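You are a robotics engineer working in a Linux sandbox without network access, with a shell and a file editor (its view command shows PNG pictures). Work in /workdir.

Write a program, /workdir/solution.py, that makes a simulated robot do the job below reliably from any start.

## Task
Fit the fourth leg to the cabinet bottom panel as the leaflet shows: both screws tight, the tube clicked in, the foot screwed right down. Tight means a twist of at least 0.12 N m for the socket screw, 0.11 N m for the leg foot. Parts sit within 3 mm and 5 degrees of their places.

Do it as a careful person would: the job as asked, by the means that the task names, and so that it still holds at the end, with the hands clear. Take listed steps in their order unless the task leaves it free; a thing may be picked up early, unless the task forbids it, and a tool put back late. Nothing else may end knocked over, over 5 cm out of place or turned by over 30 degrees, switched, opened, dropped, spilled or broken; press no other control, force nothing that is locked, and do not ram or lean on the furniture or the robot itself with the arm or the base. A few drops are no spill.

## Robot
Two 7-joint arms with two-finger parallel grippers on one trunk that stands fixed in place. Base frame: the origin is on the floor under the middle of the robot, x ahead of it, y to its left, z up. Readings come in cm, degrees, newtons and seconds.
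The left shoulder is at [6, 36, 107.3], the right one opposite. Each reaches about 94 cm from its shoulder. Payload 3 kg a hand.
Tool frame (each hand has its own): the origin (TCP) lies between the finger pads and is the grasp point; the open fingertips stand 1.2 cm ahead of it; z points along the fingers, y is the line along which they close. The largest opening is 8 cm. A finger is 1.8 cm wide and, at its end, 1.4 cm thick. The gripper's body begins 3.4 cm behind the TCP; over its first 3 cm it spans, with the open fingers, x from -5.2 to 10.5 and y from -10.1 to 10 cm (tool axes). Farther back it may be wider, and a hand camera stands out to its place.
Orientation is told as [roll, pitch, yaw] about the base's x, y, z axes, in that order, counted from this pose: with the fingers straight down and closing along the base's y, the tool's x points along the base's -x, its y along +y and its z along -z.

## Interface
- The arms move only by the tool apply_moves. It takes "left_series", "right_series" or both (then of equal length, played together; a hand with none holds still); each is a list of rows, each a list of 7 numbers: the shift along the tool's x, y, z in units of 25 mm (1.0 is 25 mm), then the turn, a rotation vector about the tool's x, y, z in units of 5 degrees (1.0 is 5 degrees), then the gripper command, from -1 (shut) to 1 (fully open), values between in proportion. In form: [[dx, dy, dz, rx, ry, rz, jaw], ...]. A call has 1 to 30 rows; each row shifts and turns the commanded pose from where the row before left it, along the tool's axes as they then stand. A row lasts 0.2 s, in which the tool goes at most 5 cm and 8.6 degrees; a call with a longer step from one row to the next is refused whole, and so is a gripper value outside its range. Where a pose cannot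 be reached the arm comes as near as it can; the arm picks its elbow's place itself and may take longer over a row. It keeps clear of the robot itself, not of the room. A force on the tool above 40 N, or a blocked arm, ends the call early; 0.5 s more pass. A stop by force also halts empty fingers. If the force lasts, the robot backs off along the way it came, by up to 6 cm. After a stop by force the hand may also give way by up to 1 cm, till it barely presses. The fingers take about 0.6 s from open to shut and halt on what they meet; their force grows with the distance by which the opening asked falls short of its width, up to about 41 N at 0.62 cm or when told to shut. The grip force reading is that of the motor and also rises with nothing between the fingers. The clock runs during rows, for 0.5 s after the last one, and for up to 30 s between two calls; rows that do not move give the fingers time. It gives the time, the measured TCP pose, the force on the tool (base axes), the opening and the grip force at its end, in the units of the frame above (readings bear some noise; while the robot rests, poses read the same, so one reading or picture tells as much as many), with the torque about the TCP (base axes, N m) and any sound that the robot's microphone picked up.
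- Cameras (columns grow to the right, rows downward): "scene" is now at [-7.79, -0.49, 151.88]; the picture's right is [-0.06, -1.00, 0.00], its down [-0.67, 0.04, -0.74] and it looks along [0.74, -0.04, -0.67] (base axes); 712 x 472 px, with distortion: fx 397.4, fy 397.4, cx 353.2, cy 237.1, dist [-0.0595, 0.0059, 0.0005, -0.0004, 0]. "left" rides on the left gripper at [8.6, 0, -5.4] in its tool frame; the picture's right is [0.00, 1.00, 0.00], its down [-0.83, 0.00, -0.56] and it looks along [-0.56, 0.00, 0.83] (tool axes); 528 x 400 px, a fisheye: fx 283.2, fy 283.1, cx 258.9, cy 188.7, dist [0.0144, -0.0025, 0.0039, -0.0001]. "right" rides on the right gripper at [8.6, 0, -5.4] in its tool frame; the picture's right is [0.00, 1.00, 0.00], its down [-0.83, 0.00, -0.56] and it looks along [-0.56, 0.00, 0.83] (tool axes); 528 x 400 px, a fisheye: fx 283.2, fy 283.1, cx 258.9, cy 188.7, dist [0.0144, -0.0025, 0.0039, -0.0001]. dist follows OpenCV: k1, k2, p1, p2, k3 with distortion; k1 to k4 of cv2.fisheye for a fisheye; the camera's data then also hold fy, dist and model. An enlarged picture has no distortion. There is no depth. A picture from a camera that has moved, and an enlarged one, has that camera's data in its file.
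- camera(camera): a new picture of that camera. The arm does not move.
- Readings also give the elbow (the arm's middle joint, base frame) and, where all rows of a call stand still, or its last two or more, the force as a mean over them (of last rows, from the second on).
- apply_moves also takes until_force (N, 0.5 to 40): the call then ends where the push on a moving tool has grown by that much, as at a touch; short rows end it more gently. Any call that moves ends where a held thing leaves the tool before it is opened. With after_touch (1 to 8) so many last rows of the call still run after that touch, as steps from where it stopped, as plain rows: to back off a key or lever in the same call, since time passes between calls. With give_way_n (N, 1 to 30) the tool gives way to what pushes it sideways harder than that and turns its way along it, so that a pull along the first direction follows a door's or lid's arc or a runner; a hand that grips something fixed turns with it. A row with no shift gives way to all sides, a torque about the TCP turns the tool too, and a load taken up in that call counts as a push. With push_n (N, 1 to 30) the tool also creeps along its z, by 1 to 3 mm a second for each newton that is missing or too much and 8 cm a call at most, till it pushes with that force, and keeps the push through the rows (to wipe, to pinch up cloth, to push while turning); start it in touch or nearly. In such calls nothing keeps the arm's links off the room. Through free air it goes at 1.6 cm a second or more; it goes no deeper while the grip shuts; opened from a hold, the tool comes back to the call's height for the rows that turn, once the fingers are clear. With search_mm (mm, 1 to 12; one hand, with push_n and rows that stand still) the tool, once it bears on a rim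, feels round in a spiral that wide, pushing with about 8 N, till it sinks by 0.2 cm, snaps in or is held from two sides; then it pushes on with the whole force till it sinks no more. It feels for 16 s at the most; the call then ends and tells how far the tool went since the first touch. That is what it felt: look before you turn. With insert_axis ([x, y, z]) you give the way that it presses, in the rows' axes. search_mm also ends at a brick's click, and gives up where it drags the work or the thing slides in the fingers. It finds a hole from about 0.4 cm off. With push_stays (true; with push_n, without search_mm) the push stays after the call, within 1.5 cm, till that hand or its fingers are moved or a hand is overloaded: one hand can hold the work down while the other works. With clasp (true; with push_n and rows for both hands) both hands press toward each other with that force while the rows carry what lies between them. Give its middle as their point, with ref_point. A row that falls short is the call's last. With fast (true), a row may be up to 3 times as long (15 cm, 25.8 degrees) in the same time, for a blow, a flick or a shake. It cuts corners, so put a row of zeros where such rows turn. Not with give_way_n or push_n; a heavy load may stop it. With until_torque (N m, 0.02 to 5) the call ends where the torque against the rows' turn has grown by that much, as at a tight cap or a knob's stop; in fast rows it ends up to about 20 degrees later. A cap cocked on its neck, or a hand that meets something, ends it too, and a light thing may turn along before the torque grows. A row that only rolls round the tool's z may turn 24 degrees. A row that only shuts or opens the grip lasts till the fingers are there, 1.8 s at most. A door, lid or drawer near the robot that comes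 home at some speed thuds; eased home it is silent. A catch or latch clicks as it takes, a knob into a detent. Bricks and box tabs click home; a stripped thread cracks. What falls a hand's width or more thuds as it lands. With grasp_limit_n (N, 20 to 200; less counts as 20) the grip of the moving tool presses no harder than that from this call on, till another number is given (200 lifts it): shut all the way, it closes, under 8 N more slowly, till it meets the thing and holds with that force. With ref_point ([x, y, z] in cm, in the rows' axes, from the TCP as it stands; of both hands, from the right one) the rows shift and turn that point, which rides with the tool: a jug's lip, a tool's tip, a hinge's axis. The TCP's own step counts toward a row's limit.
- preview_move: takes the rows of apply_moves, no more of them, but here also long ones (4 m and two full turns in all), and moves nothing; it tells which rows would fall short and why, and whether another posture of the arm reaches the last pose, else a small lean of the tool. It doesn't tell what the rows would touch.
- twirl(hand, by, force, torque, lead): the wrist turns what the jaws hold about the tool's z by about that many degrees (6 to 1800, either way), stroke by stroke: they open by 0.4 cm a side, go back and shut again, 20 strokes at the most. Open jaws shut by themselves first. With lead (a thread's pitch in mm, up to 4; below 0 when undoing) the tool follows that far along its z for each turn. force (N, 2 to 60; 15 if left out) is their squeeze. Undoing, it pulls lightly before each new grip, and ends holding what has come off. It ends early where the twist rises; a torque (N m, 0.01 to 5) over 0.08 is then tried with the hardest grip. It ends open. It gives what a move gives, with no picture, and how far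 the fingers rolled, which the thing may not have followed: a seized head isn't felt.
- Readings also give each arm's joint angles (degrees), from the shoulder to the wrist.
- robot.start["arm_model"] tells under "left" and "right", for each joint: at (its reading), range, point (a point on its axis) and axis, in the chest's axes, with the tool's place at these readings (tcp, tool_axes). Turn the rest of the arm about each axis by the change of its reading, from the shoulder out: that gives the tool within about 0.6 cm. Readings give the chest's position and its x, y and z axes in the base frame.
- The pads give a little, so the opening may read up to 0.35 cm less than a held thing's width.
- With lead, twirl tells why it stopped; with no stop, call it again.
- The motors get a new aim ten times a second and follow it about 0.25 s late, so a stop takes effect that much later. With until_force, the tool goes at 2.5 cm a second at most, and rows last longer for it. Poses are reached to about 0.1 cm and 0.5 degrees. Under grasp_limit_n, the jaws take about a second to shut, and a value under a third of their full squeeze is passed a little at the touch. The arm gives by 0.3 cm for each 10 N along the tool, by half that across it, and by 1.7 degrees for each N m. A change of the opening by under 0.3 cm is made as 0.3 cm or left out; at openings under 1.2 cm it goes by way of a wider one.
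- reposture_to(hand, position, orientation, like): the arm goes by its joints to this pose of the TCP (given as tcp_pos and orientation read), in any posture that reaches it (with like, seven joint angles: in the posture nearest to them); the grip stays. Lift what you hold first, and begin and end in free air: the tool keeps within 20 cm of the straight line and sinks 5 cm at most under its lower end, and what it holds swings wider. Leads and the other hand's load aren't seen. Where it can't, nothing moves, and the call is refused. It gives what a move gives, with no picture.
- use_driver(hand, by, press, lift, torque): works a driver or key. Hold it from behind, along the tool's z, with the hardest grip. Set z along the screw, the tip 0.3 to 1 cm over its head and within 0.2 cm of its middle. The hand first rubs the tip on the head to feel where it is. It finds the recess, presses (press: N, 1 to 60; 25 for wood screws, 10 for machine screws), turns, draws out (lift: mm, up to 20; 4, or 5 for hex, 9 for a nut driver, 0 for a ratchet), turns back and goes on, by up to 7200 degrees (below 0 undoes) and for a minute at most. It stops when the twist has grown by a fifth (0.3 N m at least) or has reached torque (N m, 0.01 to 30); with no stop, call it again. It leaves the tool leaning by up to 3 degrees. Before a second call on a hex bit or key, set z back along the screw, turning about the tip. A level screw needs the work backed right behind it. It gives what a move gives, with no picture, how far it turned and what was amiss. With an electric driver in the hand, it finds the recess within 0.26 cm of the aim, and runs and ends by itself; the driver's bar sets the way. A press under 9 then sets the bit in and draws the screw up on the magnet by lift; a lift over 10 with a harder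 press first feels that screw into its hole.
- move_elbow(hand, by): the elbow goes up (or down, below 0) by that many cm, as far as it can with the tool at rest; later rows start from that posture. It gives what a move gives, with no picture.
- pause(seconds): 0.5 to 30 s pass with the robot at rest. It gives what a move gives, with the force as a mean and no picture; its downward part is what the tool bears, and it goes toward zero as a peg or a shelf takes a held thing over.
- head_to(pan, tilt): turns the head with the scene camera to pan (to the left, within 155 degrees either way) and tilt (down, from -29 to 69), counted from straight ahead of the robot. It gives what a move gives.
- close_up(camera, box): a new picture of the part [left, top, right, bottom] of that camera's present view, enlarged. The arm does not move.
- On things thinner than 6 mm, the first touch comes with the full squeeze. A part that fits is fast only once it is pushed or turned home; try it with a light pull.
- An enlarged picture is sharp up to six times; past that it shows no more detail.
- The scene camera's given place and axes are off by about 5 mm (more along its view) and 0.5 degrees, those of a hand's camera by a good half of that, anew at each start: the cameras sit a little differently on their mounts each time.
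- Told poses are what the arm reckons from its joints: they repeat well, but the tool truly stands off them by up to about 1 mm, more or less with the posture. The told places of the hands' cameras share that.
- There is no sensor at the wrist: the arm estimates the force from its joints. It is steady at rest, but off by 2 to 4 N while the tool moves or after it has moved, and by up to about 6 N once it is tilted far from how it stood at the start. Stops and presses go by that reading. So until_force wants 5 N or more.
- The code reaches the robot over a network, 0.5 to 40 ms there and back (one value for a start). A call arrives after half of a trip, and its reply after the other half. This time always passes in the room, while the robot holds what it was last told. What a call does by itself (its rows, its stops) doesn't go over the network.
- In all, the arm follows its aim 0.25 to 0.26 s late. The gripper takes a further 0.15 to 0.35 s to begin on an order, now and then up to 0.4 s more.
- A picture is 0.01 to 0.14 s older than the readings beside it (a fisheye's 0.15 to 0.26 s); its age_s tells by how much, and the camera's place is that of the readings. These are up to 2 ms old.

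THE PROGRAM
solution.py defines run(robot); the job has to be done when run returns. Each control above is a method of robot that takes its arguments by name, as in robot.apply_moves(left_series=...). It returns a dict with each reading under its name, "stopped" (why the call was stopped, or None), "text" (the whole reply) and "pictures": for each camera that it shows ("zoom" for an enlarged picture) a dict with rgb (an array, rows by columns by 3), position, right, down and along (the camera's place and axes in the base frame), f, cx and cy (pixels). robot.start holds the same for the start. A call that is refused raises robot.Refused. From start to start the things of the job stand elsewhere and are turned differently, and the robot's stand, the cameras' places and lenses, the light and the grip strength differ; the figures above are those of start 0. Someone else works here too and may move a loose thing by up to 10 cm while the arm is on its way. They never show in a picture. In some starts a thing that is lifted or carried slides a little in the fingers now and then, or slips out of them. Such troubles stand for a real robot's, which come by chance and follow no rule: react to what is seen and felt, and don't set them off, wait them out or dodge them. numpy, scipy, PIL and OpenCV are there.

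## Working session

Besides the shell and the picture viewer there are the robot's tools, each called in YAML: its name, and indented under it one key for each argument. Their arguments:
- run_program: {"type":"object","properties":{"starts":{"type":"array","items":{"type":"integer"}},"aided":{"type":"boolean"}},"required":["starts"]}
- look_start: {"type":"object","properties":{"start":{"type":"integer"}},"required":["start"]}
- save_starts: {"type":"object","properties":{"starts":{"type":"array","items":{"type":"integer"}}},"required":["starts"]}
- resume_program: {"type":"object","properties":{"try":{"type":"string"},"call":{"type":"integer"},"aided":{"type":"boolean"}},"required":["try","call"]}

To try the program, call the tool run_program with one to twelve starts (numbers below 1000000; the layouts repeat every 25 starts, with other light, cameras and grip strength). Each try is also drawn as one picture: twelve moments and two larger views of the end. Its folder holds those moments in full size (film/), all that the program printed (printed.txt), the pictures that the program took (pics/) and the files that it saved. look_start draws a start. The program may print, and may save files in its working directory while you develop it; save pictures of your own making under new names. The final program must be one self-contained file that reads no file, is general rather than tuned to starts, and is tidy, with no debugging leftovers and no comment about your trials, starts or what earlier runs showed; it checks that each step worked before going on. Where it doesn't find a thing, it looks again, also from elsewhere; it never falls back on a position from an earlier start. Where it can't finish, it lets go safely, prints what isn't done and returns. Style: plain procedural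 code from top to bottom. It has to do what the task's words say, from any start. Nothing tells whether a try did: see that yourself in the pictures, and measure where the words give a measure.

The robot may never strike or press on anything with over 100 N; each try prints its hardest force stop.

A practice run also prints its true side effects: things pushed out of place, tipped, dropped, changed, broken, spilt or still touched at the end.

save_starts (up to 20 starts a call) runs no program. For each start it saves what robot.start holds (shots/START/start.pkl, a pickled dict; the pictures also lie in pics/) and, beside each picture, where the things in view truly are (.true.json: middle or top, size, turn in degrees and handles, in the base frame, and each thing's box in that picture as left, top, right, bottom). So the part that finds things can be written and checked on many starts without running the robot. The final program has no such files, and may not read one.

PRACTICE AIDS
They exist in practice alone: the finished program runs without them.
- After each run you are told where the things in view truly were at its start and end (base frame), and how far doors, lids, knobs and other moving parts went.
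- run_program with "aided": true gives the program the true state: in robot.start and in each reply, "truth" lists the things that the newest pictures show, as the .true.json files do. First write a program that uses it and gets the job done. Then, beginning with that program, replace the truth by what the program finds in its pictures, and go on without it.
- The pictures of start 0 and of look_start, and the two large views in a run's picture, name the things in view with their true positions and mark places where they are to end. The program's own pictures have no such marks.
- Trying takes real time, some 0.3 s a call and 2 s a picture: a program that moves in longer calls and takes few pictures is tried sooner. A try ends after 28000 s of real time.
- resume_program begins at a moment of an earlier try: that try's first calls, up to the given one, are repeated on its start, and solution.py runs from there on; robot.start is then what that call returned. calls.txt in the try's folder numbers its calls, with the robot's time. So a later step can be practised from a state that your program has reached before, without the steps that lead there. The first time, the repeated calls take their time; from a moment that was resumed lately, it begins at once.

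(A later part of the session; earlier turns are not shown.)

```bash
cd /workdir; cat src/e_handling.py
```

```text
# ---------------------------------------------------------------- handling

ALL_ROUND = range(0, 360, 15)
LEANS = (0, 15, -15, 30, -30, 45, -45)
# Heights and rolls of the tool with which a block can be lifted, and those with which it can only be slid.
FIRM, SHALLOW = [(2.3, 0), (2.3, 7), (2.7, 0), (2.7, 7)], [(3.2, 0), (3.2, 7), (2.3, 14), (2.7, 14), (3.0, 10)]
# For each thing: the opening to come with, and the widths that the fingers may then find.
GRIPS = {'panel': (7.4, 5.05), 'driver': (8.0, 4.2), 'screw block': (6.2, 4.95), 'parts block': (7.4, 5.95),
         'screwdriver': (5.6, 3.0), 'socket': (6.8, 4.1), 'screw': (3.1, 0.95, 0.65, 2.05), 'tube': (5.2, 3.3),
         'foot': (7.4, 5.05, 2.05)}
# Each thing that fits the left hand from above is gripped at this height in its own frame.
GRIP_HEIGHT = {'socket': 2.0, 'screw': SCREW_LENGTH + 0.4, 'tube': TUBE_LENGTH / 2 - 1.7, 'foot': FOOT_HEIGHT - 0.2}


def grasps(hands, position, leans=(0,), yaws=ALL_ROUND, rolls=(0,), back=0.0):
    """Ways to grip a thing, as cost, hand and tool pose in the thing's frame. The first lean is the best."""
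    return [(abs(abs(lean) - abs(leans[0])) / 8 + abs(roll) / 2, hand, pointing(position, yaw, lean, roll) @ shift(z=-back))
            for hand in hands for yaw in yaws for lean in leans for roll in rolls]


def from_above(name, leans=(0,)):
    return grasps(['left'], (0, 0, GRIP_HEIGHT[name]), leans)


def side_grasps(hands, z, leans):
    """Ways to grip a rod across its axis, at that height in its own frame."""
    leans = [side * lean for lean in leans for side in (-1, 1)]
    return [(cost + 3 * back, hand, grasp) for back in (0.2, 0.5, 0.8)
            for cost, hand, grasp in grasps(hands, (0, 0, z), leans, np.arange(0, 360, 7.5), back=back)]


def block_grasps(ways, farthest=3.6):
    """Ways to grip a block across its width, for each height and roll of the tool."""
    return [(cost + abs(x) / 2 + 3 * (z - 2.3), hand, grasp) for x in {0, -3.6, 3.6, -farthest, farthest} for z, roll in ways
            for cost, hand, grasp in grasps(SIDE, (x, 0, z), LEANS, (0, 180), {roll, -roll})]


def pinches(hands, spots, yaws, leans):
    """Ways to pinch a lying screw with the very fingertips. The spots have a cost and a place over the ground."""
    return [(cost + abs(wrap(yaw, 90)) / 10, hand,
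             inv(STANCES['screw'][0]) @ pointing((x, y, 0.55), yaw, lean) @ shift(-lean / 110, 0, -0.88))
            for hand in hands for cost, x, y in spots for yaw in yaws for lean in leans]


def stud_grasps(hands, leans):
    """Ways to grip the foot by its stud."""
    return [(cost, hand, DOWN @ grasp) for cost, hand, grasp in grasps(hands, (0, 0, -0.5), leans, back=0.1)]


def skewed_grasps(stance, spots):
    """Ways to grip a rod that lies in this stance askew and from afar, as a last resort. The fingers then turn it square."""
    yaws = [way + side * skew for way in (0, 180) for side in (-1, 1) for skew in (25, 35, 45)]
    return [(cost + 12 + 8 * abs(grasp[0, 1]), hand, inv(stance) @ grasp) for spot in spots
            for cost, hand, grasp in grasps(SIDE, spot, (-38, -45, -52), yaws, back=0.5)]


def askew(name, grasp):
    return name in ('tube', 'driver') and abs(grasp[2, 1]) > 0.3


def carrying_grasps(name):
    """Ways to grip a thing in order to stand it somewhere else."""
    if name == 'screw':
        leans = (0, 12, 25, -20, -40)
        across = pinches(SIDE, [(0, 0.58, 0), (1, -0.3, 0), (2, 1.2, 0), (3, -1, 0)],
                         [yaw for yaw in ALL_ROUND if abs(wrap(yaw, 180)) <= 30], leans)
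        by_the_ends = pinches(SIDE, [(4, -0.14, 0), (8, -0.14, 0.55), (8, -0.14, -0.55)], (75, 90, 105, -75, -90, -105), leans)
        return across + by_the_ends
    if name.endswith('block'):
        return block_grasps(FIRM)
    if name == 'tube' and abs(PLACES[name][2, 2]) < 0.5:
        square = [option for z in (0, -2.3, 2.3) for option in side_grasps(SIDE, z, (90, 75, 105, 60, 120, 45, 135))]
        return square + skewed_grasps(STANCES[name][0], [(x, 0, 1.8) for x in (0, -1.2, 1.2, -2.3, 2.3)])
    if name == 'screwdriver':
        return side_grasps(SIDE, 0, (90, 75, 105, 60, 120))
    if name == 'driver':
        square = [option for z in (15.5, 13.5, 18.5) for option in grasps(SIDE, (-0.7, 0, z), (90, 75, 105, 120, 135), [0])
                  + grasps(SIDE, (-0.7, 0, z), (-90, -75, -105, -120, -60, -45), [180])]
        return square + skewed_grasps(STANCES[name][1], [(x, 0, 2.5) for x in (1.5, 0, 4)])
    if name == 'foot' and PLACES[name][2, 2] < -0.5:
        return stud_grasps(SIDE, LEANS)
    return grasps(SIDE, (0, 0, GRIP_HEIGHT[name]), LEANS + ((60, -60) if name == 'foot' else ()))


def holds(hand, name):
    return hand in HELD and HELD[hand][0] == name


def holder(name):
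    return next((hand for hand in SIDE if holds(hand, name)), None)


def holds_from_above(name):
    return holds('left', name) and HELD['left'][1][2, 2] < -0.9


def width_fits(hand, name):
    return any(abs(width(hand) - size) < 0.45 for size in GRIPS[name][1:])


def standoff(name):
    """How far before a grasp the hand stops to look."""
    return 6.0 if name == 'driver' else 10.0


def coming_opening(name, grasp):
    return 8.0 if askew(name, grasp) else GRIPS[name][0]


def parting_opening(name):
    return min(GRIPS[name][0], 2 * GRIPS[name][1])


def grip_strain(hand, name, pose, opening, way):
    """The strain of coming to grip the thing, or of leaving it, with the tool at the pose."""
    # At a screw, the fingertips are meant to come close to the ground.
    poses = [shift(z=0.6 * (name == 'screw')) @ pose @ shift(z=-back) for back in (0, 3, way)]
    return 6 * abs(pose[2, 1]) + strain(hand, poses, opening, ignore=[name], needed=0.25 - 0.15 * repeats())


def ranked_goals(hand, name, grasp, goals):
    """The goals, which are (cost, pose of the thing), as far as the hand can take the thing there."""
    reached = stretch(hand, np.array([goal for _, goal in goals]).reshape(-1, 4, 4) @ grasp) <= REACH
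    return best_first(itertools.compress(goals, reached),
                      lambda goal: grip_strain(hand, name, goal @ grasp, parting_opening(name), 0.6 * standoff(name)))


def ranked_grasps(name, pose, options, goals=None):
    """The grasps that are possible with the thing at the pose and, if there are goals, at one of these."""
    def penalty(option):
        hand, grasp = option
        cost = grip_strain(hand, name, pose @ grasp, coming_opening(name, grasp), standoff(name))
        if goals is not None and cost < np.inf:
            cost += next(ranked_goals(hand, name, grasp, goals), [np.inf])[0]
        return cost

    options = [option for option in options if (pose @ option[2])[2, 2] < -0.45]
    return best_first([(cost + detour(hand, pose @ grasp @ shift(z=-standoff(name))), (hand, grasp))
                       for cost, hand, grasp in options], penalty)


def grip(hand, name, pose, back):
    """Feel the way to the pose and shut the fingers there. If the thing is not there, go back again."""
    opening = OPENING[hand]
    settle(hand, pose @ shift(z=-back))
    if not move(hand, pose @ shift(z=-0.5 * (name == 'screw')), step=0.5, until_force=10) and name == 'screw':
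        move(hand, pose, step=0.07, until_force=5)
    if distance(tool(hand), pose) < 0.5:
        set_opening(hand, 0, grasp_limit_n=20 if name == 'screw' else 200)
        if width_fits(hand, name):
            return
        set_opening(hand, opening)
    move(hand, pose @ shift(z=-back - 2))
    raise Trouble(f'the {hand} hand did not get hold of the {name}')


def lift_off(hand, rise):
    """Lift the load. What can roll is at once taken away from the table's edge or far side, as far as there is room."""
    name, in_hand = HELD[hand]
    start = tool(hand)
    x = (start @ in_hand)[0, 3]
    wanted = np.clip(np.clip(x, EDGES['near'] + 11, 81) - x, -8, 8) * (name in ('foot', 'tube'))
    ways = [(wanted * share, side * wanted * share) for share in (1, 0.5) for side in (0, 0.6, -0.6)] * bool(wanted)
    for way in ways:
        poses = [shift(*np.multiply(way, share), 0.4 + (rise - 0.4) * share ** 2) @ start for share in np.linspace(0, 1, 6)]
        if strain(hand, poses[1:], width(hand), HELD[hand], needed=0.6) < np.inf:
            follow(hand, rows_along(hand, poses))
            return
    move(hand, shift(z=rise) @ start, step=1.5)


def take(name, options, goals=None, find=sight, rise=4.0):
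    """Look at the thing from close by, grip it and lift it. Gives the hand, or None if no grasp is possible."""
    options = [option for option in options if option[1] not in HELD]
    looked_from = None
    for _ in range(5):
        for _, (hand, grasp) in itertools.islice(ranked_grasps(name, PLACES[name], options, goals), 6):
            pose = PLACES[name] @ grasp
            before = pose @ shift(z=-standoff(name))
            near = looked_from == hand and distance(tool(hand), before) < 4 and turn_between(tool(hand), before) < 35
            park(OTHER[hand])
            OPENING[hand] = coming_opening(name, grasp)
            if travel(hand, before, then=[pose]):
                break
        else:
            return None
        if near or not find:
            known = PLACES.pop(name)
            grip(hand, name, pose, 3)
            squaring = swing(grasp[2, :3], grasp[2, :3] * [1, 0, 1]) if askew(name, grasp) else LEVEL
            HELD[hand] = name, squaring @ inv(grasp)
            if name not in GRIP_HEIGHT:
                HOMES.setdefault(name, known)
            if rise:
                lift_off(hand, rise)
            return hand
        find(hand, name)
        looked_from = hand
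    raise Trouble(f'the {name} does not keep its place')


def release(hand, back=6.0):
    name = lose(hand)
    set_opening(hand, min(max(parting_opening(name), width(hand) + 0.8), 8))
    move(hand, tool(hand) @ shift(z=-back), step=2)


def go_over(hand, goals, height):
    """Carry the load to that height over the best of the goals. Gives the goal, and the tool's pose for it."""
    name, in_hand = HELD[hand]
    park(OTHER[hand])
    goals = [(cost + detour(hand, goal @ inv(in_hand)), goal) for cost, goal in goals]
    for _, goal in itertools.islice(ranked_goals(hand, name, inv(in_hand), goals), 6):
        pose = goal @ inv(in_hand)
        if travel(hand, shift(z=height) @ pose, then=[pose]):
            return goal, pose
    raise Trouble(f'the {hand} hand cannot take the {name} to its place')


def set_down(hand, goals):
    name, _ = HELD[hand]
    goal, pose = go_over(hand, goals, 2.0)
    move(hand, shift(z=-1.0) @ pose, step=0.4, until_force=6)
    if tool(hand)[2, 3] > pose[2, 3] + 1.0:
        move(hand, shift(z=4) @ pose)
        raise Trouble(f'something is in the way of the {name}')
    release(hand)
    PLACES[name] = goal


def free_spots(name, turns, extra_cost, stance=None):
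    """Poses on the table, with costs, where the thing has room: its present stance or another, shifted and turned."""
    if stance is None:
        stance = shift(*-PLACES[name][:2, 3], -TABLE) @ PLACES[name]
    goals = []
    for spot in grid((EDGES['near'] + 2.6, 84), (EDGES['right'] + 3, EDGES['left'] - 3), 2.0):
        for angle in turns:
            goal = shift(*spot, TABLE) @ turn(Z, angle) @ stance
            points = apply(goal, thing_skin(name))
            if on_table(points, 1.0).all() and (extra := extra_cost(goal)) < np.inf:
                space = room(points, [name])
                if space > 0.8:
                    rolling_off = max(EDGES['near'] + 10 - spot[0], 0) / 4 * (name in ('foot', 'tube'))
                    goals.append((extra + abs(angle) / 60 + 3 * max(2.5 - space, 0) + rolling_off, goal))
    return goals


def spots_for_left(name, grip_points):
    """Free spots where the left hand can come down on all these points of the upright thing."""
    here = PLACES.get(name, LEVEL)
    stance = STANCES[name][-1 if name == 'tube' else 0]
    tilt = here[:3, 2] * [1, 1, 0]
    upright = swing(here[:3, 2], Z) @ here if norm(tilt) > 0.5 else here
    stance = turn(Z, heading(upright[:3, 0])) @ stance

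    def extra_cost(goal):
        if goal[1, 3] > max(here[1, 3], 0) + 24:
            return np.inf
        reached = max(stretch('left', pointing(point)) for point in apply(goal, grip_points)) < REACH - 1.7
        return distance(goal, here) / 20 if reached else np.inf

    def hand_room(point):
        poses = [(0, pointing(point, yaw)) for yaw in range(-180, 60, 45)]
        return next(best_first(poses, lambda pose: strain('left', [pose], GRIPS[name][0], ignore=[name])), [np.inf])[0]

    spots = free_spots(name, (0, -40, 40, -80, 80), extra_cost, stance)
    return [(cost + max(map(hand_room, apply(goal, grip_points))), goal) for cost, goal in spots]


def spots_for_screw_block():
    return spots_for_left('screw block', np.add(SCREW_STANDS, GRIP_HEIGHT['screw'] * Z))


def lift(name, goals):
    """Pick the thing up, with whichever hand can take it to one of the goals. Gives that hand, or None."""
    find = sight_fallen_screw if name == 'screw' else sight
    return holder(name) or take(name, carrying_grasps(name), goals, find)


def clear_away(name):
    """Stand a thing on the right, where it has room all round. The screw block only makes room for a fallen screw."""
    def extra_cost(goal):
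        if stretch('right', pointing(goal[:3, 3])) > REACH - 5 or middle(SHAPES[name], goal)[1] > -20:
            return np.inf
        near = room(apply(goal, around(middle(SHAPES[name]), np.ptp(outline(SHAPES[name]), axis=0) / 2 + 2)), [name])
        return 3 * (3 - near) + (-goal[0, 2] if name == 'tube' else distance(goal, PLACES[name]) / 20)

    if name == 'screw block':
        goals = [(cost, goal) for cost, goal in spots_for_screw_block() if distance(goal, PLACES['screw']) > 12]
    else:
        goals = free_spots(name, range(-180, 180, 45) if name == 'tube' else (0, -45, 45), extra_cost)
    hand = lift(name, goals)
    if hand:
        set_down(hand, goals)
    return bool(hand)


def spots_near(name, pose):
    """Poses, with costs, that are the given one or nearly, and in which the thing has room."""
    spots = [(2 * norm(way) + abs(angle) / 5, shift(*way) @ about(middle(SHAPES[name], pose), turn(Z, angle)) @ pose)
             for way in grid((-3, 3.1), (-3, 3.1), 1.0) if norm(way) < 3.2 for angle in (0, -14, 14)]
    return [(cost, spot) for cost, spot in spots
            if on_table(points := apply(spot, thing_skin(name)), 0).all() and room(points, [name]) > 0.4]


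def drag(name, options, goal, find=sight):
    """Slide the thing to the goal without lifting it. Gives False if no grasp is possible."""
    hand = take(name, options, [(0, goal)], find, rise=0)
    if hand:
        try:
            move(hand, goal @ inv(HELD[hand][1]), step=0.8)
        finally:
            if hand in HELD:
                dragged = tool(hand) @ HELD[hand][1]
                PLACES[name] = shift(*dragged[:2, 3], TABLE) @ turn(Z, heading(dragged[:3, 0]))
                release(hand)
    return bool(hand)


def ease_out(name, goals):
    """Slide a block a little, to where there is room for a firm grip."""
    def penalty(spot):
        return next(ranked_grasps(name, spot, carrying_grasps(name), goals), [np.inf])[0]

    spots = [(cost / 4, spot) for cost, spot in spots_near(name, PLACES[name]) if distance(spot, PLACES[name]) > 2.5]
    return any(drag(name, block_grasps(FIRM + SHALLOW, 4.5), spot) for _, spot in itertools.islice(best_first(spots, penalty), 4))


def grasp_cost(name, pose):
    return next(ranked_grasps(name, pose, carrying_grasps(name)), [np.inf])[0]


def push_out(name):
    """Push a hemmed-in thing with the shut fingers to where it can be gripped. Gives False if there is no such way."""
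    points = apply(PLACES[name], thing_skin(name))
    centre = np.r_[points.mean(0)[:2], points[:, 2].min() + 2.0]

    def way_cost(way):
        passed = np.vstack([points + share * way + 0.3 * Z for share in (0.3, 0.6, 1)])
        free = room(passed, [name]) > 0 and on_table(passed, 3).all()
        return grasp_cost(name, shift(*way) @ PLACES[name]) if free else np.inf

    def push_cost(push):
        hand, poses = push
        return strain(hand, poses[:2], 0) + strain(hand, poses[2:], 0, ignore=[name])

    ways = [(length / 2, length * turn(Z, bearing)[:3, 0]) for bearing in range(0, 360, 30) for length in (3, 6, 9)]
    for _, way in best_first(ways, way_cost):
        ahead, aside = (points - centre) @ unit(way), (points - centre) @ np.cross(Z, unit(way))
        behind = centre + unit(way) * (ahead[np.abs(aside) < 1.8].min() - 2)
        stops = [behind + 5 * Z, behind, behind + way / 2, behind + way + unit(way)]
        pushes = [(cost, (hand, [shift(*stop) @ pose for stop in stops]))
                  for cost, hand, pose in grasps(SIDE, (0, 0, 0), LEANS) if hand not in HELD]
        for _, (hand, poses) in itertools.islice(best_first(pushes, push_cost), 3):
            park(OTHER[hand])
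            set_opening(hand, 0)
            if travel(hand, poses[0], then=poses[1:]):
                if not move(hand, poses[1], step=0.5, until_force=8):
                    move(hand, poses[-1], step=0.5, until_force=12)
                move(hand, shift(z=5) @ tool(hand))
                del PLACES[name]
                return True
    return False


def carry(name, spots):
    """Stand the thing at the best of the goals that spots() gives. What hems it in is cleared away first."""
    goals = spots()
    hand = lift(name, goals)
    if not hand and name.endswith('block') and ease_out(name, goals):
        hand = lift(name, goals)
    others = ['screw block'] * (name == 'screw') + ['foot', 'tube'] + ['parts block'] * ('socket' in DONE)
    for other in others:
        if not hand and other != name and other in PLACES and (other == 'screw block' or other not in HOMES):
            hemmed = gaps(apply(PLACES[name], thing_skin(name)), SHAPES[other], PLACES[other]).min() < 4
            crowding = other == 'parts block' and name != 'screw' and grasp_cost(name, PLACES[name]) < np.inf
            if (hemmed or crowding) and clear_away(other):
                goals = spots()
                hand = lift(name, goals)
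    if not hand and name in ('socket', 'driver', 'tube', 'foot') and push_out(name):
        raise Trouble(f'the {name} had to be pushed into the open')
    if not hand:
        raise Trouble(f'no hand can move the {name}')
    set_down(hand, goals)


def fetch(name, options, goals=None):
    """Get the thing into the left hand. If that hand cannot take it where it is, it is brought nearer first."""
    if not holder(name):
        ensure_known(name)
        if take(name, options, goals):
            return
    carry(name, lambda: spots_for_left(name, [(0, 0, GRIP_HEIGHT[name])]))
    if not take(name, options, goals):
        raise Trouble(f'the left hand cannot take the {name}')


def lay_out(name, options, stance):
    """Lay the thing in the open, in that stance, so that one of the grasps becomes possible."""
    def spots():
        here = tool(holder(name)) if holder(name) else PLACES[name]
        goals = free_spots(name, range(-180, 180, 45), lambda goal: 0, stance)
        for spot, yaw in itertools.product(grid((-8, 9), (-8, 9), 4), range(0, 360, 45)):
            goal = PLACES['panel'] @ shift(*spot, PANEL_TOP) @ turn(Z, yaw) @ stance
            if room(apply(shift(z=3) @ goal, thing_skin(name)), [name]) > 2.8:
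                goals.append((0, goal))
        goals = [(cost + distance(goal, here) / 8, goal) for cost, goal in goals
                 if stretch(options[0][1], pointing(goal[:3, 3])) < REACH + 10]
        rated = ((cost + next(ranked_grasps(name, goal, options), [np.inf])[0], goal)
                 for cost, goal in sorted(goals, key=lambda option: option[0]))
        return list(itertools.islice((option for option in rated if option[0] < np.inf), 80))

    carry(name, spots)


def take_anyhow(name, options, stance, at_once=True):
    """Take the thing by one of the grasps. Where it lies badly for these, it is first laid in the open."""
    if not (at_once and not holder(name) and take(name, options)):
        lay_out(name, options, stance)
        if not take(name, options):
            raise Trouble(f'the {options[0][1]} hand cannot take the {name}')


def hand_over(giver, pairs):
    """Pass the load to the other hand, low and well over the table in case it falls. Gives the two tools' poses.

    Each pair has poses for the giving and the taking tool. It is shifted and turned to where there is room.
    """
    taker, (name, in_hand) = OTHER[giver], HELD[giver]
    opening = GRIPS[name][0]
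    if taker in HELD:
        raise Trouble(f'the {taker} hand is not free to take the {name}')
    options = []
    for giving, taking in pairs:
        points = outline(SHAPES[name], giving @ in_hand)
        bottom = points[points[:, 2].argmin()]
        if gaps(apply(taking, hand_skin(opening)), HAND_BODY, giving).min() > 0.5:
            for (x, y), height, angle in itertools.product(grid((64, 81), (-20, 21), 4), (3, 6, 9, 13, 18), range(-30, 31, 15)):
                motion = shift(x, y, TABLE + height) @ turn(Z, angle) @ shift(*-bottom)
                options.append((height / 2 + max(76 - x, 0) / 2 + abs(angle) / 20, (motion @ giving, motion @ taking)))

    def penalty(pair):
        if max(stretch(giver, pair[0]), stretch(taker, pair[1])) > REACH - 2:
            return np.inf
        return (strain(giver, [shift(z=-1) @ pair[0]], width(giver), HELD[giver])
                + sum(strain(hand, [shift(z=-1) @ pose @ shift(z=-back) for back in (0, 7)], opening)
                      for hand, pose in zip((giver, taker), pair)))

    for _, (giving, taking) in itertools.islice(best_first(options, penalty), 6):
        park(taker)
        OPENING[taker] = opening
        if travel(giver, giving):
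            settle(giver, giving)
            if taker == 'right':
                # Rows that tilt the hand this far forward would take its wrist round the wrong way.
                reposture(taker, pointing((62, -14, 108), 25, 52), [40, 8, -20, 135, -10, -20, 10])
            if travel(taker, taking @ shift(z=-7), then=[taking]):
                break
    else:
        raise Trouble(f'the hands find no place to pass the {name}')
    grip(taker, name, taking, 4.5)
    HELD[taker] = name, inv(taking) @ giving @ in_hand
    release(giver, 7)
    park(giver)
    return giving, taking


def pass_to_left():
    """The right hand has the tube or the foot by its lower end. The left one takes it by the upper end."""
    name, in_hand = HELD['right']
    lean = angle_between(in_hand[:3, 2], -Z) / 2
    pairs = []
    for taking in (pointing((0, 0, 0), -90, lean), pointing((0, 0, 0), 90, -lean)):
        givings = [taking @ inv(pointing((0, 0, GRIP_HEIGHT[name]), yaw)) @ inv(in_hand) for yaw in np.arange(0, 360, 7.5)]
        pairs.append((min(givings, key=lambda giving: giving[2, 2]), taking))
    hand_over('right', pairs)


def feel_for_hole(hand, force, radius_mm):
    """Press straight down and feel round in a spiral till the load sinks in."""
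    pose = tool(hand)
    follow(hand, rows_along(hand, [pose] * 2), push_n=force, search_mm=radius_mm, insert_axis=list(-pose[2, :3]))


def lower_into(goals, height, force, slack, tries=9, feel=False):
    """Lower the left hand's load from that height onto its goal, till it bears within slack of it.

    Where it lands on a rim, it is tried a little to the side, first in the way that the camera judges worst.
    """
    goal, pose = go_over('left', goals, height + 1.5)
    for x, y in ((0, 0), (1, 0), (-1, 0), (0, 1), (0, -1), (2, 0), (-2, 0), (3, 0), (-3, 0))[:tries]:
        aim = shift(*(0.09 * (x * pose[:3, 0] + y * pose[:3, 1]))[:2]) @ pose
        settle('left', shift(z=height) @ aim)
        move('left', shift(z=-0.5) @ aim, step=0.15, until_force=force)
        if feel and tool('left')[2, 3] > pose[2, 3] + slack:
            feel_for_hole('left', force, 3)
        if tool('left')[2, 3] < pose[2, 3] + slack:
            return goal
        move('left', shift(z=pose[2, 3] + height - tool('left')[2, 3]) @ tool('left'))
    raise Trouble(f'the {HELD["left"][0]} does not go in')


def any_turn(pose):
    return [(0, pose @ turn(Z, yaw)) for yaw in range(0, 360, 10)]
```

```bash
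cd /workdir; cat src/f_job.py
```

```text
# ---------------------------------------------------------------- the job

SCREW_SET = -0.1                              # height of a screw's tip over the panel when it stands in its hole
SCREWS = list(zip(('first screw', 'second screw'), SCREW_HOLES))
PITCH, FOOT_TURN = 0.3, 1437                  # the foot's thread, and the turn from its start to its end
FOOT_TWIST = 0.14                             # in N m, with a margin over what is asked
FOOT_TURNS = []                               # the turns that the foot has been given
DRIVER_GRASP = pointing((-1, 0, 14.6), 0, 62)  # how the right hand holds the driver
PASSING = pointing((0, 0, 0), 35, 50)         # how the right hand is turned when it gives or takes the driver
DRAWN = {}                                    # the right tool's pose, and its grasp, with the driver just out of its block


def find_things():
    survey()
    for name in loose(THINGS):
        ensure_known(name)
    align_head_camera()


def seat_strain(panel):
    """How far the left arm is from its limit when it works upright at the seat."""
    points = apply(panel @ SEAT, [(x, 0, z) for x in (-3.3, 3.3) for z in (2, 24)])
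    return max(stretch('left', pointing(point)) for point in points) - REACH


def sweep(goal):
    """The panel's poses on a straight way to the goal."""
    way = goal[:3, 3] - PLACES['panel'][:3, 3]
    return [shift(*way * share) @ PLACES['panel'] for share in (0.25, 0.5, 0.75, 1)]


def drag_panel(goal):
    """Slide the panel to the goal by a leg, best by one that runs ahead of its middle or behind it."""
    way = unit(apply(inv(PLACES['panel']), goal[:3, 3]))
    options = [(cost + abs(x * way[1] - y * way[0]) / 2, hand, grasp) for x, y in FITTED
               for cost, hand, grasp in grasps(['left'], (x, y, PANEL_TOP + LEG_HEIGHT - 0.6), LEANS[:5])]
    if not drag('panel', options, goal, find=None):
        raise Trouble('the left hand cannot take the panel')


def bring_panel():
    """If the seat is out of the left arm's reach, draw the panel nearer. The screwdriver may have to make room."""
    ensure_known('panel')
    if seat_strain(PLACES['panel']) < -1.2:
        return

    def in_the_way(goal, name, pose):
        return min(gaps(apply(pose, thing_skin(name)), SHAPES['panel'], panel).min() for panel in sweep(goal)) < 1.2

    def penalty(goal):
        if seat_strain(goal) > -2.7 or not on_table(outline(SHAPES['panel'], goal), -4).all():
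            return np.inf
        crowding = max(12 - outline(SHAPES['panel'], goal)[:, 1].min(), 0) * (distance(goal, PLACES['panel']) > 4)
        return crowding + sum((6 if name == 'screwdriver' else np.inf) for name, pose in PLACES.items()
                              if name != 'panel' and in_the_way(goal, name, pose))

    options = [(norm(way), shift(*way) @ PLACES['panel']) for way in grid((-24, 3), (-12, 13), 1.0)]
    _, goal = next(best_first(options, penalty), (0, None))
    if goal is None:
        raise Trouble('there is no room to bring the panel within reach')
    here = PLACES.get('screwdriver')
    if here is not None and in_the_way(goal, 'screwdriver', here):
        def extra_cost(spot):
            needed = -16 < middle(SHAPES['screwdriver'], spot)[1] < goal[1, 3]
            if spot[0, 3] > 74 or in_the_way(goal, 'screwdriver', spot):
                return np.inf
            return distance(spot, here) / 20 + 10 * needed

        carry('screwdriver', lambda: free_spots('screwdriver', (0, -45, 45, -90, 90), extra_cost))
    drag_panel(goal)
    sight_seat()


def join_panel(name, part_count):
    """From now on the thing is a part of the panel."""
    DONE.append(name)
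    PLACES.pop(name, None)
    SHAPES['panel'] = SHAPES['panel'][:2 + 4 * len(FITTED)] + leg(*SEAT[:3, 3])[:part_count]


def seat_socket():
    def goals():
        return [(0, seat()), (0, seat() @ turn(Z, 180))]

    ensure_known('panel')
    if not holds('left', 'socket'):
        fetch('socket', from_above('socket', (0, 12, -12, 24, -24)), goals())
    sight_seat()
    measure_load()
    _, pose = go_over('left', goals(), PEG + 1.5)
    settle('left', shift(z=PEG + 0.25) @ pose)
    move('left', shift(z=-0.8) @ pose, step=0.2, until_force=14)
    if tool('left')[2, 3] > pose[2, 3] + PEG / 2:
        feel_for_hole('left', 14, 4)
    if tool('left')[2, 3] > pose[2, 3] + 0.3:
        move('left', shift(z=3) @ tool('left'))
        raise Trouble('the pegs of the socket did not go in')
    release('left')
    join_panel('socket', 2)


def has_screw_head():
    return abs(width('left') - GRIPS['screw'][1]) < 0.22


def take_screw(stand):
    """Take a screw out of its block. Gives False if there is none left in it."""
    options = [(cost + 12 * grasp[0, 1] ** 2, hand, grasp) for cost, hand, grasp in from_above('screw')]
    for _ in range(2):
        if not holder('screw block'):
            ensure_known('screw block')
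            PLACES['screw'] = PLACES['screw block'] @ shift(*stand)
            try:
                if take('screw', options, find=sight_screw):
                    return True
            except BlockEmpty:
                return False
            finally:
                PLACES.pop('screw', None)
        carry('screw block', spots_for_screw_block)
    raise Trouble('the left hand cannot take a screw')


def tip_over_screw():
    """Take a screw that stands on its head by the shank, and let it go aslant."""
    tip = PLACES['screw'][:3, 3]
    options = [(cost, hand, DOWN @ grasp) for cost, hand, grasp in grasps(SIDE, (0, 0, -0.3), (15, 0, -15))]
    hand = take('screw', options, find=None, rise=2)
    if not hand:
        raise Trouble('no hand can take the screw that stands on its head')
    go_to_any(hand, [(0, pointing(tip + height * Z, yaw, -55)) for yaw in ALL_ROUND for height in (0, 1.5)])
    release(hand)


def stand_fallen_screw(stand):
    """Pinch a fallen screw aslant and stand it in its block again. If it is hemmed in, it is first laid in the open."""
    aslant = pinches(['left'], [(0, 0.58, 0)], [0], (-43, -38))
    ensure_known('screw block')
    for _ in range(4):
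        if not holder('screw'):
            find_fallen_screw()
            if PLACES['screw'][2, 2] < -0.5:
                tip_over_screw()
                continue
            if take('screw', aslant, find=sight_fallen_screw):
                break
        lay_out('screw', aslant, shift(z=0.5) @ STANCES['screw'][0])
    else:
        raise Trouble('the left hand cannot take the fallen screw')
    measure_load()
    lower_into(any_turn(sight_stand(stand)), 1.1, 5, 0.4)
    release('left')


def feel_screw(goal):
    """Feel whether a screw stands at the goal. One that has sunk in past the start of its thread is drawn up onto it."""
    pose = pointing(apply(goal, GRIP_HEIGHT['screw'] * Z), present_posture('left')[3])
    for depth in (0, 0.62):
        set_opening('left', 2.2)
        move('left', shift(z=-depth) @ pose, step=0.3, until_force=8)
        set_opening('left', 0, grasp_limit_n=20)
        if found := has_screw_head():
            break
    if found and depth:
        move('left', shift(z=0.3) @ pose, step=0.08, until_force=5)
    set_opening('left', 2.2)
    move('left', shift(z=6) @ pose, step=2)
    return found


def set_screws():
    """Stand both screws in their holes with the fingers."""
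    for (screw, hole), stand in zip(SCREWS, SCREW_STANDS):
        if screw in DONE:
            continue
        ensure_known('panel')
        if not holds_from_above('screw'):
            if holder('screw') or not take_screw(stand):
                stand_fallen_screw(stand)
                if not take_screw(stand):
                    raise Trouble('the screw did not stay in its block')
        if not has_screw_head():
            empty_hands()
            raise Trouble('the screw was not held by its head')
        sight_seat()
        measure_load()
        goal = seat() @ shift(*hole) @ shift(z=SCREW_SET)
        try:
            lower_into(any_turn(goal), PLATE - SCREW_SET + 0.3, 5, 0.28)
            lose('left')
        except Slip:
            # A screw that slips out right over its hole may be in it all the same.
            if distance(tool('left'), goal) > 4:
                raise
        if not feel_screw(goal):
            raise Trouble(f'the {screw} does not stand in its hole')
        LET_GO['screw'].pop()
        DONE.append(screw)
        SHAPES['panel'].append(rod('any', 1.1, PANEL_TOP, PANEL_TOP + SCREW_SET + SCREW_LENGTH, *apply(SEAT, hole)[:2]))


def put_back(name):
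    if name in HOMES:
        if not holder(name):
            ensure_known(name)
        carry(name, lambda: spots_near(name, HOMES[name]))
        del HOMES[name]


def put_panel_back():
    """The panel may swing about the leg by which it is slid, so it is looked at afterwards."""
    if 'panel' in HOMES:
        ensure_known('panel')
        home = min((HOMES['panel'], HOMES['panel'] @ turn(Z, 180)), key=lambda home: turn_between(home, PLACES['panel']))
        drag_panel(home)
        survey()
        ensure_known('panel')
        if distance(PLACES['panel'], home) > 1.5 or abs(wrap(turn_between(PLACES['panel'], home), 180)) > 5:
            raise Trouble('the panel is not back in its place')
        del HOMES['panel']


def draw_driver():
    ensure_known('tool block')
    sight_tool_block()
    options = [(abs(yaw) / 5, 'right', turn(Z, yaw) @ DRIVER_GRASP) for yaw in range(-10, 21, 5)]
    if not take('driver', options, find=check_driver, rise=0):
        raise Trouble('the right hand cannot take the driver')
    HELD['right'] = 'driver', inv(DRIVER_GRASP)
    DRAWN.update(tool=shift(z=9) @ tool('right'), grasp=DRIVER_GRASP)
    move('right', DRAWN['tool'], step=1.5)


def take_driver():
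    """Get the driver into the right hand, from the side. Gives True if it has come straight out of its block."""
    if holds('right', 'driver') and angle_between(HELD['right'][1][:3, 2], DRIVER_GRASP[2, :3]) < 8:
        return False
    flat = False
    if not holder('driver'):
        ensure_known('driver')
        if upright('driver'):
            draw_driver()
            return True
        inspect('driver')
        handle = outline(SHAPES['driver'][-1:], PLACES['driver'])
        flat = np.ptp(ground_heights(handle, 'driver')) == 0 and room(apply(PLACES['driver'], thing_skin('driver')), ['driver']) > -0.3
    take_anyhow('driver', [(0, 'right', DRIVER_GRASP)], STANCES['driver'][1], flat)
    return False


def fetch_driver():
    """The left hand takes the driver from behind, out of the right one."""
    drawn = take_driver()
    giving, taking = hand_over('right', [(PASSING, PASSING @ HELD['right'][1] @ pointing((0, 0, 19.8), 180))])
    measure_load()
    if drawn:
        DRAWN['grasp'] = inv(taking @ HELD['left'][1]) @ giving


def drive_screws():
    if not holds_from_above('driver'):
        fetch_driver()
    for screw, hole in SCREWS:
        if f'{screw} tight' not in DONE:
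            ensure_known('panel')
            sight_seat()
            measure_load()
            head = seat() @ shift(*hole) @ shift(z=SCREW_SET + SCREW_LENGTH)
            _, pose = go_over('left', any_turn(shift(z=0.75) @ head), 2)
            settle('left', pose)
            reply = command('use_driver', hand='left', by=3600, press=15, lift=4)
            tip = (tool('left') @ HELD['left'][1])[2, 3]
            move('left', shift(z=4) @ tool('left'), step=1)
            if 'twist' not in (reply['stopped'] or '') or tip > head[2, 3] - 0.7:
                raise Trouble(f'the {screw} was not driven home: {reply["stopped"]}')
            DONE.append(f'{screw} tight')


def return_driver():
    """Hand the driver back as it was handed over, and lower it into its hole."""
    if 'driver' not in HOMES:
        return
    if holds_from_above('driver'):
        measure_load()
        hand_over('left', [(PASSING @ inv(HELD['left'][1] @ DRAWN['grasp']), PASSING)])
    elif not holder('driver'):
        ensure_known('driver')
        if upright('driver'):
            del HOMES['driver']
            return
    take_driver()
    drawn = DRAWN['tool']
    go('right', drawn)
    settle('right', shift(z=-2) @ drawn)
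    if move('right', shift(z=-4) @ drawn, step=0.3, until_force=7):
        feel_for_hole('right', 9, 10)
    move('right', shift(z=drawn[2, 3] - 9.3 - tool('right')[2, 3]) @ tool('right'), step=0.5, until_force=12)
    if tool('right')[2, 3] > drawn[2, 3] - 7.5:
        move('right', drawn, step=1)
        raise Trouble('the driver does not go into its block')
    release('right')
    PLACES['driver'] = HOMES.pop('driver')
    park('right')


def stand_tube_down():
    """The left hand has the tube by the wrong end. It stands it where the right hand can take it from the side."""
    def extra_cost(goal):
        near = room(around(goal[:3, 3] + [-3, -4, 0], [6, 6, 2]))
        return norm(goal[:2, 3] - (64, -4)) / 10 + 3 * (3 - near) if abs(goal[1, 3]) < 24 else np.inf

    set_down('left', free_spots('tube', range(0, 360, 45), extra_cost, STANCES['tube'][1] @ turn(Y, 180)))


def fetch_tube():
    """Get the tube into the left hand, by its countersunk end."""
    # The left hand will come to the free end, so the camera may be on that side only where it leans well away.
    options = [option for option in side_grasps(['right'], -2.3, (110, 100, 120, 90, 80, 70))
               if option[2][2, 0] < 0 or option[2][2, 2] > 0.1]
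    if holds('left', 'tube') and HELD['left'][1][2, 2] > 0.9:
        stand_tube_down()
    elif not holder('tube'):
        ensure_known('tube')
        face_tube()
    if not holder('tube') and upright('tube'):
        return fetch('tube', from_above('tube'))
    standing = not holder('tube') and PLACES['tube'][2, 2] < -0.5
    take_anyhow('tube', options, STANCES['tube'][1] @ DOWN if standing else STANCES['tube'][0])
    pass_to_left()


def press_home():
    """Press what the left hand grips straight down with 30 N. Gives True if it is heard to snap in."""
    rows = rows_along('left', [shift(z=-0.1 * row) @ tool('left') for row in range(1, 21)])
    return 'snap' in follow('left', rows, until_force=max(30 - READINGS['left_force'][2], 10)).get('heard', '')


def click_tube():
    ensure_known('panel')
    if not holds_from_above('tube'):
        fetch_tube()
    sight_seat()
    measure_load()
    lower_into(any_turn(seat() @ shift(z=PLATE + TUBE_LENGTH / 2 + 0.4)), BOSS - PLATE + 0.6, 10, 1.05, feel=True)
    if not press_home():
        move('left', shift(z=5) @ tool('left'), step=0.5)
        HELD['left'] = 'tube', HELD['left'][1] @ turn(Y, 180)
        raise Trouble('the tube did not click in')
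    release('left')
    join_panel('tube', 3)


def fetch_foot():
    """Get the foot into the left hand. One that lies on its face is turned over by the right hand."""
    if not holder('foot'):
        ensure_known('foot')
        inspect('foot')
    if (HELD[holder('foot')][1] if holder('foot') else DOWN @ PLACES['foot'])[2, 2] < 0.4:
        return fetch('foot', from_above('foot'))
    take_anyhow('foot', stud_grasps(['right'], (-58,)), STANCES['foot'][-1])
    pass_to_left()


def set_foot():
    """Stand the foot on the start of its thread."""
    ensure_known('panel')
    if not holds_from_above('foot'):
        fetch_foot()
    sight_seat()
    measure_load()
    goal = seat() @ shift(z=LEG_HEIGHT - FOOT_HEIGHT + FOOT_TURN * PITCH / 360)
    # A stud that is pushed in off the middle may jam and draw the tube out, so tries to the side come last.
    lower_into(any_turn(goal), 1.4, 6, 0.25, tries=1 if repeats() < 2 else 5)
    del HELD['left']
    set_opening('left', 6.2)
    join_panel('foot', 4)


def come_to_foot():
    """Bring the open fingers about the foot, with the tool on the leg's axis. Gives the tool's pose."""
    height = LEG_HEIGHT - FOOT_HEIGHT + GRIP_HEIGHT['foot'] + max(FOOT_TURN - sum(FOOT_TURNS), 0) * PITCH / 360
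    if norm(tool('left')[:3, 3] - apply(seat(), height * Z)) > 1:
        OPENING['left'] = GRIPS['foot'][0]
        sight_seat()
        go_to_any('left', view_poses(apply(seat(), height * Z), (0, 0, 6), leans=(0,)))
    unwind = np.clip(-90 - READINGS['left_joint angles'][6], 0, 90)
    pose = pointing(apply(seat(), height * Z), present_posture('left')[3] + unwind)
    settle('left', pose)
    return pose


def twist_foot(pose, angle):
    """Turn the foot slowly by a small angle and let go. Gives the twist that the wrist lost in letting go."""
    move('left', pose @ turn(Z, -angle))
    set_opening('left', 0, grasp_limit_n=20)
    if not width_fits('left', 'foot'):
        raise Trouble('the left hand did not get hold of the foot')
    gripped = tool('left')
    poses = [pose @ turn(Z, -rest) for rest in np.linspace(angle, 0, 11)[1:]]
    held = follow('left', rows_along('left', poses + [pose] * 2), until_torque=0.35)['left_moment'][2]
    FOOT_TURNS.append(turn_vector(inv(gripped) @ tool('left'))[2])
    return held - set_opening('left', 5.9)['left_moment'][2]


def screw_foot():
    """Twirl the foot most of the way. Then go on in small steps, as a knock at the end would twist the tube out."""
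    ensure_known('panel')
    come_to_foot()
    for _ in range(4):
        if (rest := FOOT_TURN - 55 - sum(FOOT_TURNS)) > 10:
            reply = command('twirl', hand='left', by=min(rest, 800), force=20, lead=10 * PITCH)
            FOOT_TURNS.append(reply['fingers rolled'])
    set_opening('left', 5.9)
    pose = come_to_foot()
    twists, tight = [0.0], False
    while len(twists) < 40 and not tight:
        twists.append(twist_foot(pose, np.clip(abs(FOOT_TURN - sum(FOOT_TURNS)) / 2, 2.5, 14)))
        # The readings scatter, so those before the thread's end have to be the higher to count.
        tight = np.mean(twists[-2:]) > FOOT_TWIST + 0.012 * np.clip(FOOT_TURN - 3 - sum(FOOT_TURNS), 0, 15)
    set_opening('left', GRIPS['foot'][0])
    move('left', shift(z=6) @ pose)
    if not tight or sum(FOOT_TURNS) < FOOT_TURN - 120:
        raise Trouble('the foot is not screwed right down')


def empty_hands():
    """Put down what the hands hold, wherever there is room."""
    for hand, (name, in_hand) in list(HELD.items()):
        here = tool(hand) @ in_hand
        stances = {'screw': [shift(z=3) @ DOWN @ in_hand], 'tube': STANCES['tube'] + [STANCES['tube'][1] @ DOWN],
                   'driver': [STANCES['driver'][1] if hand == 'right' else shift(z=1) @ turn(Y, 60)]}.get(name, STANCES[name])
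        set_down(hand, [goal for stance in stances
                        for goal in free_spots(name, range(-180, 180, 45), lambda goal: distance(goal, here) / 20, stance)])


def recover():
    """After trouble: see what the hands still hold, get them clear, and check where everything is."""
    for hand in SIDE:
        if hand in HELD and not width_fits(hand, HELD[hand][0]):
            lose(hand)
        if tool(hand)[2, 3] < TABLE + 20:
            move(hand, shift(z=5) @ tool(hand), step=1)
    if not HELD or repeats() > 1:
        survey()
    if repeats() == 2 and any(name in GRIP_HEIGHT for name, _ in HELD.values()):
        empty_hands()


def attempt(step):
    """Do a step; after trouble, try it again from what is then seen. Gives True if it is done."""
    TROUBLES.clear()
    for number in range(20):
        try:
            if number:
                recover()
            step()
            return True
        except Slip as slip:
            print('Trouble:', slip)
            TROUBLES.clear()
        except Trouble as trouble:
            print('Trouble:', trouble)
            TROUBLES.append(str(trouble))
        if repeats() == 4:
            break
    return False


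# Each step: what it is called, what does it, and whether the later work depends on it.
STEPS = [
    ('find the things', find_things, True),
    ('bring the panel within reach', bring_panel, True),
    ('measure the seat', calibrate_hand_camera, True),
    ('seat the socket', seat_socket, True),
    ('stand the screws in their holes', set_screws, True),
    ('put the screw block back', lambda: put_back('screw block'), False),
    ('drive the screws', drive_screws, True),
    ('put the driver back', return_driver, False),
    ('click the tube in', click_tube, True),
    ('stand the foot on its thread', set_foot, True),
    ('screw the foot down', screw_foot, True),
    ('put the parts block back', lambda: put_back('parts block'), False),
    ('put the panel back', put_panel_back, False),
    ('put the screwdriver back', lambda: put_back('screwdriver'), False),
]


def start(robot):
    READINGS.update(robot.start, robot=robot)
    for hand in SIDE:
        LENSES[hand] = robot.start['pictures'][hand]
        MOUNTS[hand] = inv(tool(hand)) @ camera_pose(LENSES[hand])
    command('head_to', pan=0, tilt=42)
    LENSES['scene'] = command('camera', camera='scene')['pictures']['scene']


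def run(robot):
    start(robot)
    undone, stuck = [], False
    for name, step, needed in STEPS:
        if (stuck and needed) or not attempt(step):
            undone.append(name)
            stuck = stuck or needed
            if step is not drive_screws:
                attempt(empty_hands)
    for hand in SIDE:
        attempt(lambda: park(hand))
    print('Not done: ' + '; '.join(undone) if undone else 'The leg is fitted.')
```

```bash
cd /workdir; cat dev/z_debug.py; cat dev/build.py; cat dev/ed.py; cat dev/mkstate.py
```

```text
# ======== development harness
import pickle, traceback, base64, time
np.set_printoptions(precision=2, suppress=True, linewidth=220)
_N = {'calls': 0, 'truth': [], 'replies': []}
_KEYS = 'PLACES HELD HOMES DONE EDGES FAULTS MOUNTS LENSES OPENING DRAWN FOOT_TURNS LET_GO'.split()
_NAMES = {'panel': 'cabinet bottom panel', 'driver': 'electric cross screwdriver', 'tool block': 'tool block', 'parts block': 'leg parts block',
          'screw block': 'screw block', 'screwdriver': 'cross screwdriver', 'socket': 'leg socket', 'foot': 'leg foot', 'tube': 'leg tube', 'screw': 'socket screw'}
def _log(*a):
    with open('log.txt', 'a') as f: f.write(' '.join(map(str, a)) + '\n')
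def _state():
    s = {k: globals()[k] for k in _KEYS}
    s['LENSES'] = {c: {k: (v.shape if k == 'rgb' else v) for k, v in l.items()} for c, l in LENSES.items()}
    s['panel'] = SHAPES['panel'][14:]; s['READINGS'] = {k: v for k, v in READINGS.items() if k.startswith(('left_', 'right_', 'time'))}
    return pickle.dumps(s)
def _restore(b):
    s = pickle.loads(b)
    for k in _KEYS:
        o = globals()[k]; o.clear(); o.extend(s.get(k, [])) if isinstance(o, list) else o.update(s.get(k, {}))
    for n in SHAPES: LET_GO.setdefault(n, [])
    if isinstance(s.get('FALLEN'), list): LET_GO['screw'] = s['FALLEN']
    for l in LENSES.values(): l['rgb'] = np.zeros(l['rgb'], np.uint8)
    SHAPES['panel'] = (SHAPES['panel'][:14] + leg(*SEAT[:3, 3]))[:s['panel']] if isinstance(s['panel'], int) else SHAPES['panel'][:14] + s['panel']; READINGS.update(s['READINGS'])
def _err(name, pose):
    ts = [t for t in _N['truth'] if t['name'] == _NAMES.get(name)]
    if not ts: return ''
    c = apply(pose, [0, 0, .85]) if name == 'socket' else middle(SHAPES[name], pose)
    t = min(ts, key=lambda t: norm(c - t['centre']))
    return f"{name} err {c - t['centre']} tilt {angle_between(pose[:3, 2], Z):.1f}/{t.get('tilt')} yaw {wrap(heading(pose[:3, 0]) - t.get('yaw', 0), 180):.1f}"
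_command = command
_SKIP = []; _DROPS = {}; _RNG = []; _PLAN = {}; _DROP_P = [1.0]; _DROP_ROWS = [22]
def _inject(k):
    h = 'left' if 'left_series' in k else 'right'
    rows = k[h + '_series']
    if not _RNG: _RNG.append(np.random.default_rng(int(abs(LENSES['scene']['f']) * 1000) + _N['calls']))
    for x in SIDE:
        if x not in HELD: _PLAN.pop(x, None)
    if h not in HELD or len(k) > 1 or not _DROPS.get(HELD[h][0]) or OTHER[h] in HELD: return None
    if h not in _PLAN: _PLAN[h] = _RNG[0].integers(1, _DROP_ROWS[0] if h == 'left' and HELD[h][0] in GRIP_HEIGHT else 16) if _RNG[0].random() < _DROP_P[0] else 1e9
    if len(rows) < 3 or _PLAN[h] >= len(rows): _PLAN[h] -= len(rows); return None
    n = int(max(_PLAN.pop(h), 0)); _DROPS[HELD[h][0]] -= 1
    jaw = min(width(h) + 0.6, 8) / 4 - 1
    still = [0, 0, 0, 0, 0, 0]
    rows = rows[:max(n - 1, 0)] + [r[:6] + [jaw] for r in (rows + [still] * 3)[max(n - 1, 0):n + 3]] + [still + [jaw], still + [-1]]
    return {h + '_series': rows[-30:]}
def command(name, **k):
    k2 = _inject(k) if name == 'apply_moves' else None
    r = _command(name, **(k2 or k)); _N['calls'] += 1
    if k2: r['stopped'] = 'INJECTED: the held thing left the tool'
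    if 'truth' in r and r.get('pictures'): _N['truth'] = r['truth']
    _N['replies'].append((_N['calls'], name, k, {a: ({c: {x: y for x, y in p.items() if x != 'rgb'} for c, p in b.items()} if a == 'pictures' else b) for a, b in r.items() if a != 'text'}, _state() if name == 'close_up' else None))
    fr = '>'.join(f.name for f in traceback.extract_stack()[:-1] if f.name in globals() and f.name not in ('run', 'attempt', 'follow', '_run') and f.name[0] != '_')
    h = k.get('hand') or ('left' if 'left_series' in k else 'right' if 'right_series' in k else None)
    if name != 'pause' and (name != 'preview_move' or len(r) > 4 and any('short' in x for x in r)):
        s = f"{_N['calls']} t{READINGS['time_s']:.0f} {fr} {name if name != 'apply_moves' else ''}"
        if h and name != 'preview_move': s += f" {h[0].upper()} {np.array(READINGS[h + '_tcp_pos'])} {np.round(READINGS[h + '_orientation']).astype(int)} F{np.round(READINGS[h + '_force']).astype(int)} w{width(h)} j{np.round(READINGS[h + '_joint angles'])[[2, 4, 5, 6]].astype(int)}"
        s += ''.join(f" |{x}: {str(r[x])[:110]}" for x in r if (x in ('heard', 'turned', 'fingers rolled') or 'reach' in x or 'short' in x or 'went' in x or x == 'stopped') and r[x])
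        _log(s)
    return r
def _watch(fn, after):
    f = globals()[fn]
    def _w(*a, **k):
        r = f(*a, **k); after(r, *a, **k); return r
    globals()[fn] = _w
_watch('notice', lambda r, *a: [_log('  # seen', _err(n, PLACES[n])) for n in r[0]])
_watch('sight_screw', lambda r, *a: _log('  # screw', _err('screw', PLACES['screw'])))
_watch('spot_screw', lambda r, *a: _log('  # spot', r[1] and '%.2f %s %.0f %s' % (r[1], r[0][:3, 3], heading(r[0][:3, 2]), _err('screw', r[0])), [(t['centre'], t['tilt']) for t in _N['truth'] if t['name'] == 'socket screw']))
_watch('survey', lambda r: [_log('  # after', _err(n, PLACES[n]) if n in PLACES else n + ' unknown', [(t['centre'], t.get('tilt')) for t in _N['truth'] if t['name'] == _NAMES[n]]) for n in loose(THINGS) if LET_GO[n] and TROUBLES and n in TROUBLES[-1].split()])
_watch('feel_screw', lambda r, *a: _log('  # felt', r))
_watch('find_tip', lambda r, *a: _log('  # tip contrast %.3f' % r[1], [r[0] - t['pivot'] for t in _N['truth'] if t['name'].endswith('screwdriver shaft')]))
_watch('fit_tube_end', lambda r, *a: _log('  # tube end %.3f' % r))
_watch('twist_foot', lambda r, p, a: _log('  # twist %.1f %.3f %.1f' % (a, r, sum(FOOT_TURNS))))
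_watch('fit_outline', lambda r, *a: _log('  # outline share %.2f' % r[1]))
_watch('sight_holes', lambda r: _log('  # seat', seat()[:3, 3], '%.2f' % heading(seat()[:3, 0])))
_watch('sight_seat', lambda r, *a: _log('  # seat', seat()[:3, 3], '%.2f' % heading(seat()[:3, 0]), _err('socket', seat()) if 'socket' in DONE else ''))
_watch('measure_load', lambda r: _log('  # load', HELD['left'][1][:3, 3], HELD['left'][1][:3, 2], _err(HELD['left'][0], tool('left') @ HELD['left'][1])))
_watch('calibrate_hand_camera', lambda r: _log('  # fault', FAULTS['left'][:3, 3], turn_vector(FAULTS['left']), seat()[:3, 3]))
STEPS[2] = STEPS[2][0], calibrate_hand_camera, True
_print = print
def print(*a): _print(f"[{_N['calls']}]", *a); _log('  #!', *a)
_attempt = attempt
def attempt(step):
    names = [n for n, s, _ in STEPS if s is step]
    if names:
        _log('#STEP', names[0], 'call', _N['calls']); open(f"state_{_N['calls']}_{_ALL.index(names[0])}.pkl", 'wb').write(_state())
    return _attempt(step)
_ALL = [n for n, *_ in STEPS]
_run = run
def run(robot):
    global start
    if _RESUME:
        _N['calls'] = _RESUME[0]
        def start(robot): _restore(base64.b64decode(_RESUME[2])); READINGS['robot'] = robot
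    STEPS[:] = [s for i, s in enumerate(STEPS) if (_RESUME[1] if _RESUME else 0) <= i < _LAST and i not in _SKIP]
    try: _run(robot)
    except Exception: print(traceback.format_exc()[-900:])
    pickle.dump(_N['replies'], open('replies.pkl', 'wb'))
"""build.py [last step count] [state pickle]  -> solution.py with harness;  build.py final -> clean"""
import sys,glob,base64,re,os
src=''.join(open(f).read() for f in sorted(glob.glob('/workdir/src/[a-f]_*.py')))
a=sys.argv[1:]
if a!=['final']:
    res=None
    if len(a)>1: c,i=map(int,re.findall(r'\d+',os.path.basename(a[1]))); res=(c,i,base64.b64encode(open(a[1],'rb').read()).decode())
    src+=open('/workdir/dev/z_debug.py').read()+f"_LAST = {a[0] if a else 99}\n_RESUME = {res!r}\n"
compile(src,'s','exec'); open('/workdir/solution.py','w').write(src)
def ed(f,a,b,n=1):
    p=[x for x in __import__('glob').glob('/workdir/src/*.py') if x.split('/')[-1].startswith(f)][0] if '/' not in f else f
    s=open(p).read(); assert s.count(a)==n,(s.count(a),a); open(p,'w').write(s.replace(a,b))

def between(f,a,b,new):
    import glob
    p=glob.glob(f'/workdir/src/{f}_*.py')[0]; s=open(p).read(); i=s.index(a); j=s.index(b,i) if b else len(s)
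    open(p,'w').write(s[:i]+new+s[j:])
"""mkstate.py run call stepindex -> state file at the last close_up at or before call"""
import sys,pickle,glob
run=glob.glob('/workdir/runs/'+sys.argv[1].replace('/','_start'))[0]
n,s=[(x[0],x[4]) for x in pickle.load(open(run+'/replies.pkl','rb')) if x[4] and x[0]<=int(sys.argv[2])][-1]
f=f'{run}/state_{n}_{sys.argv[3]}.pkl'; open(f,'wb').write(s); print(f)
```

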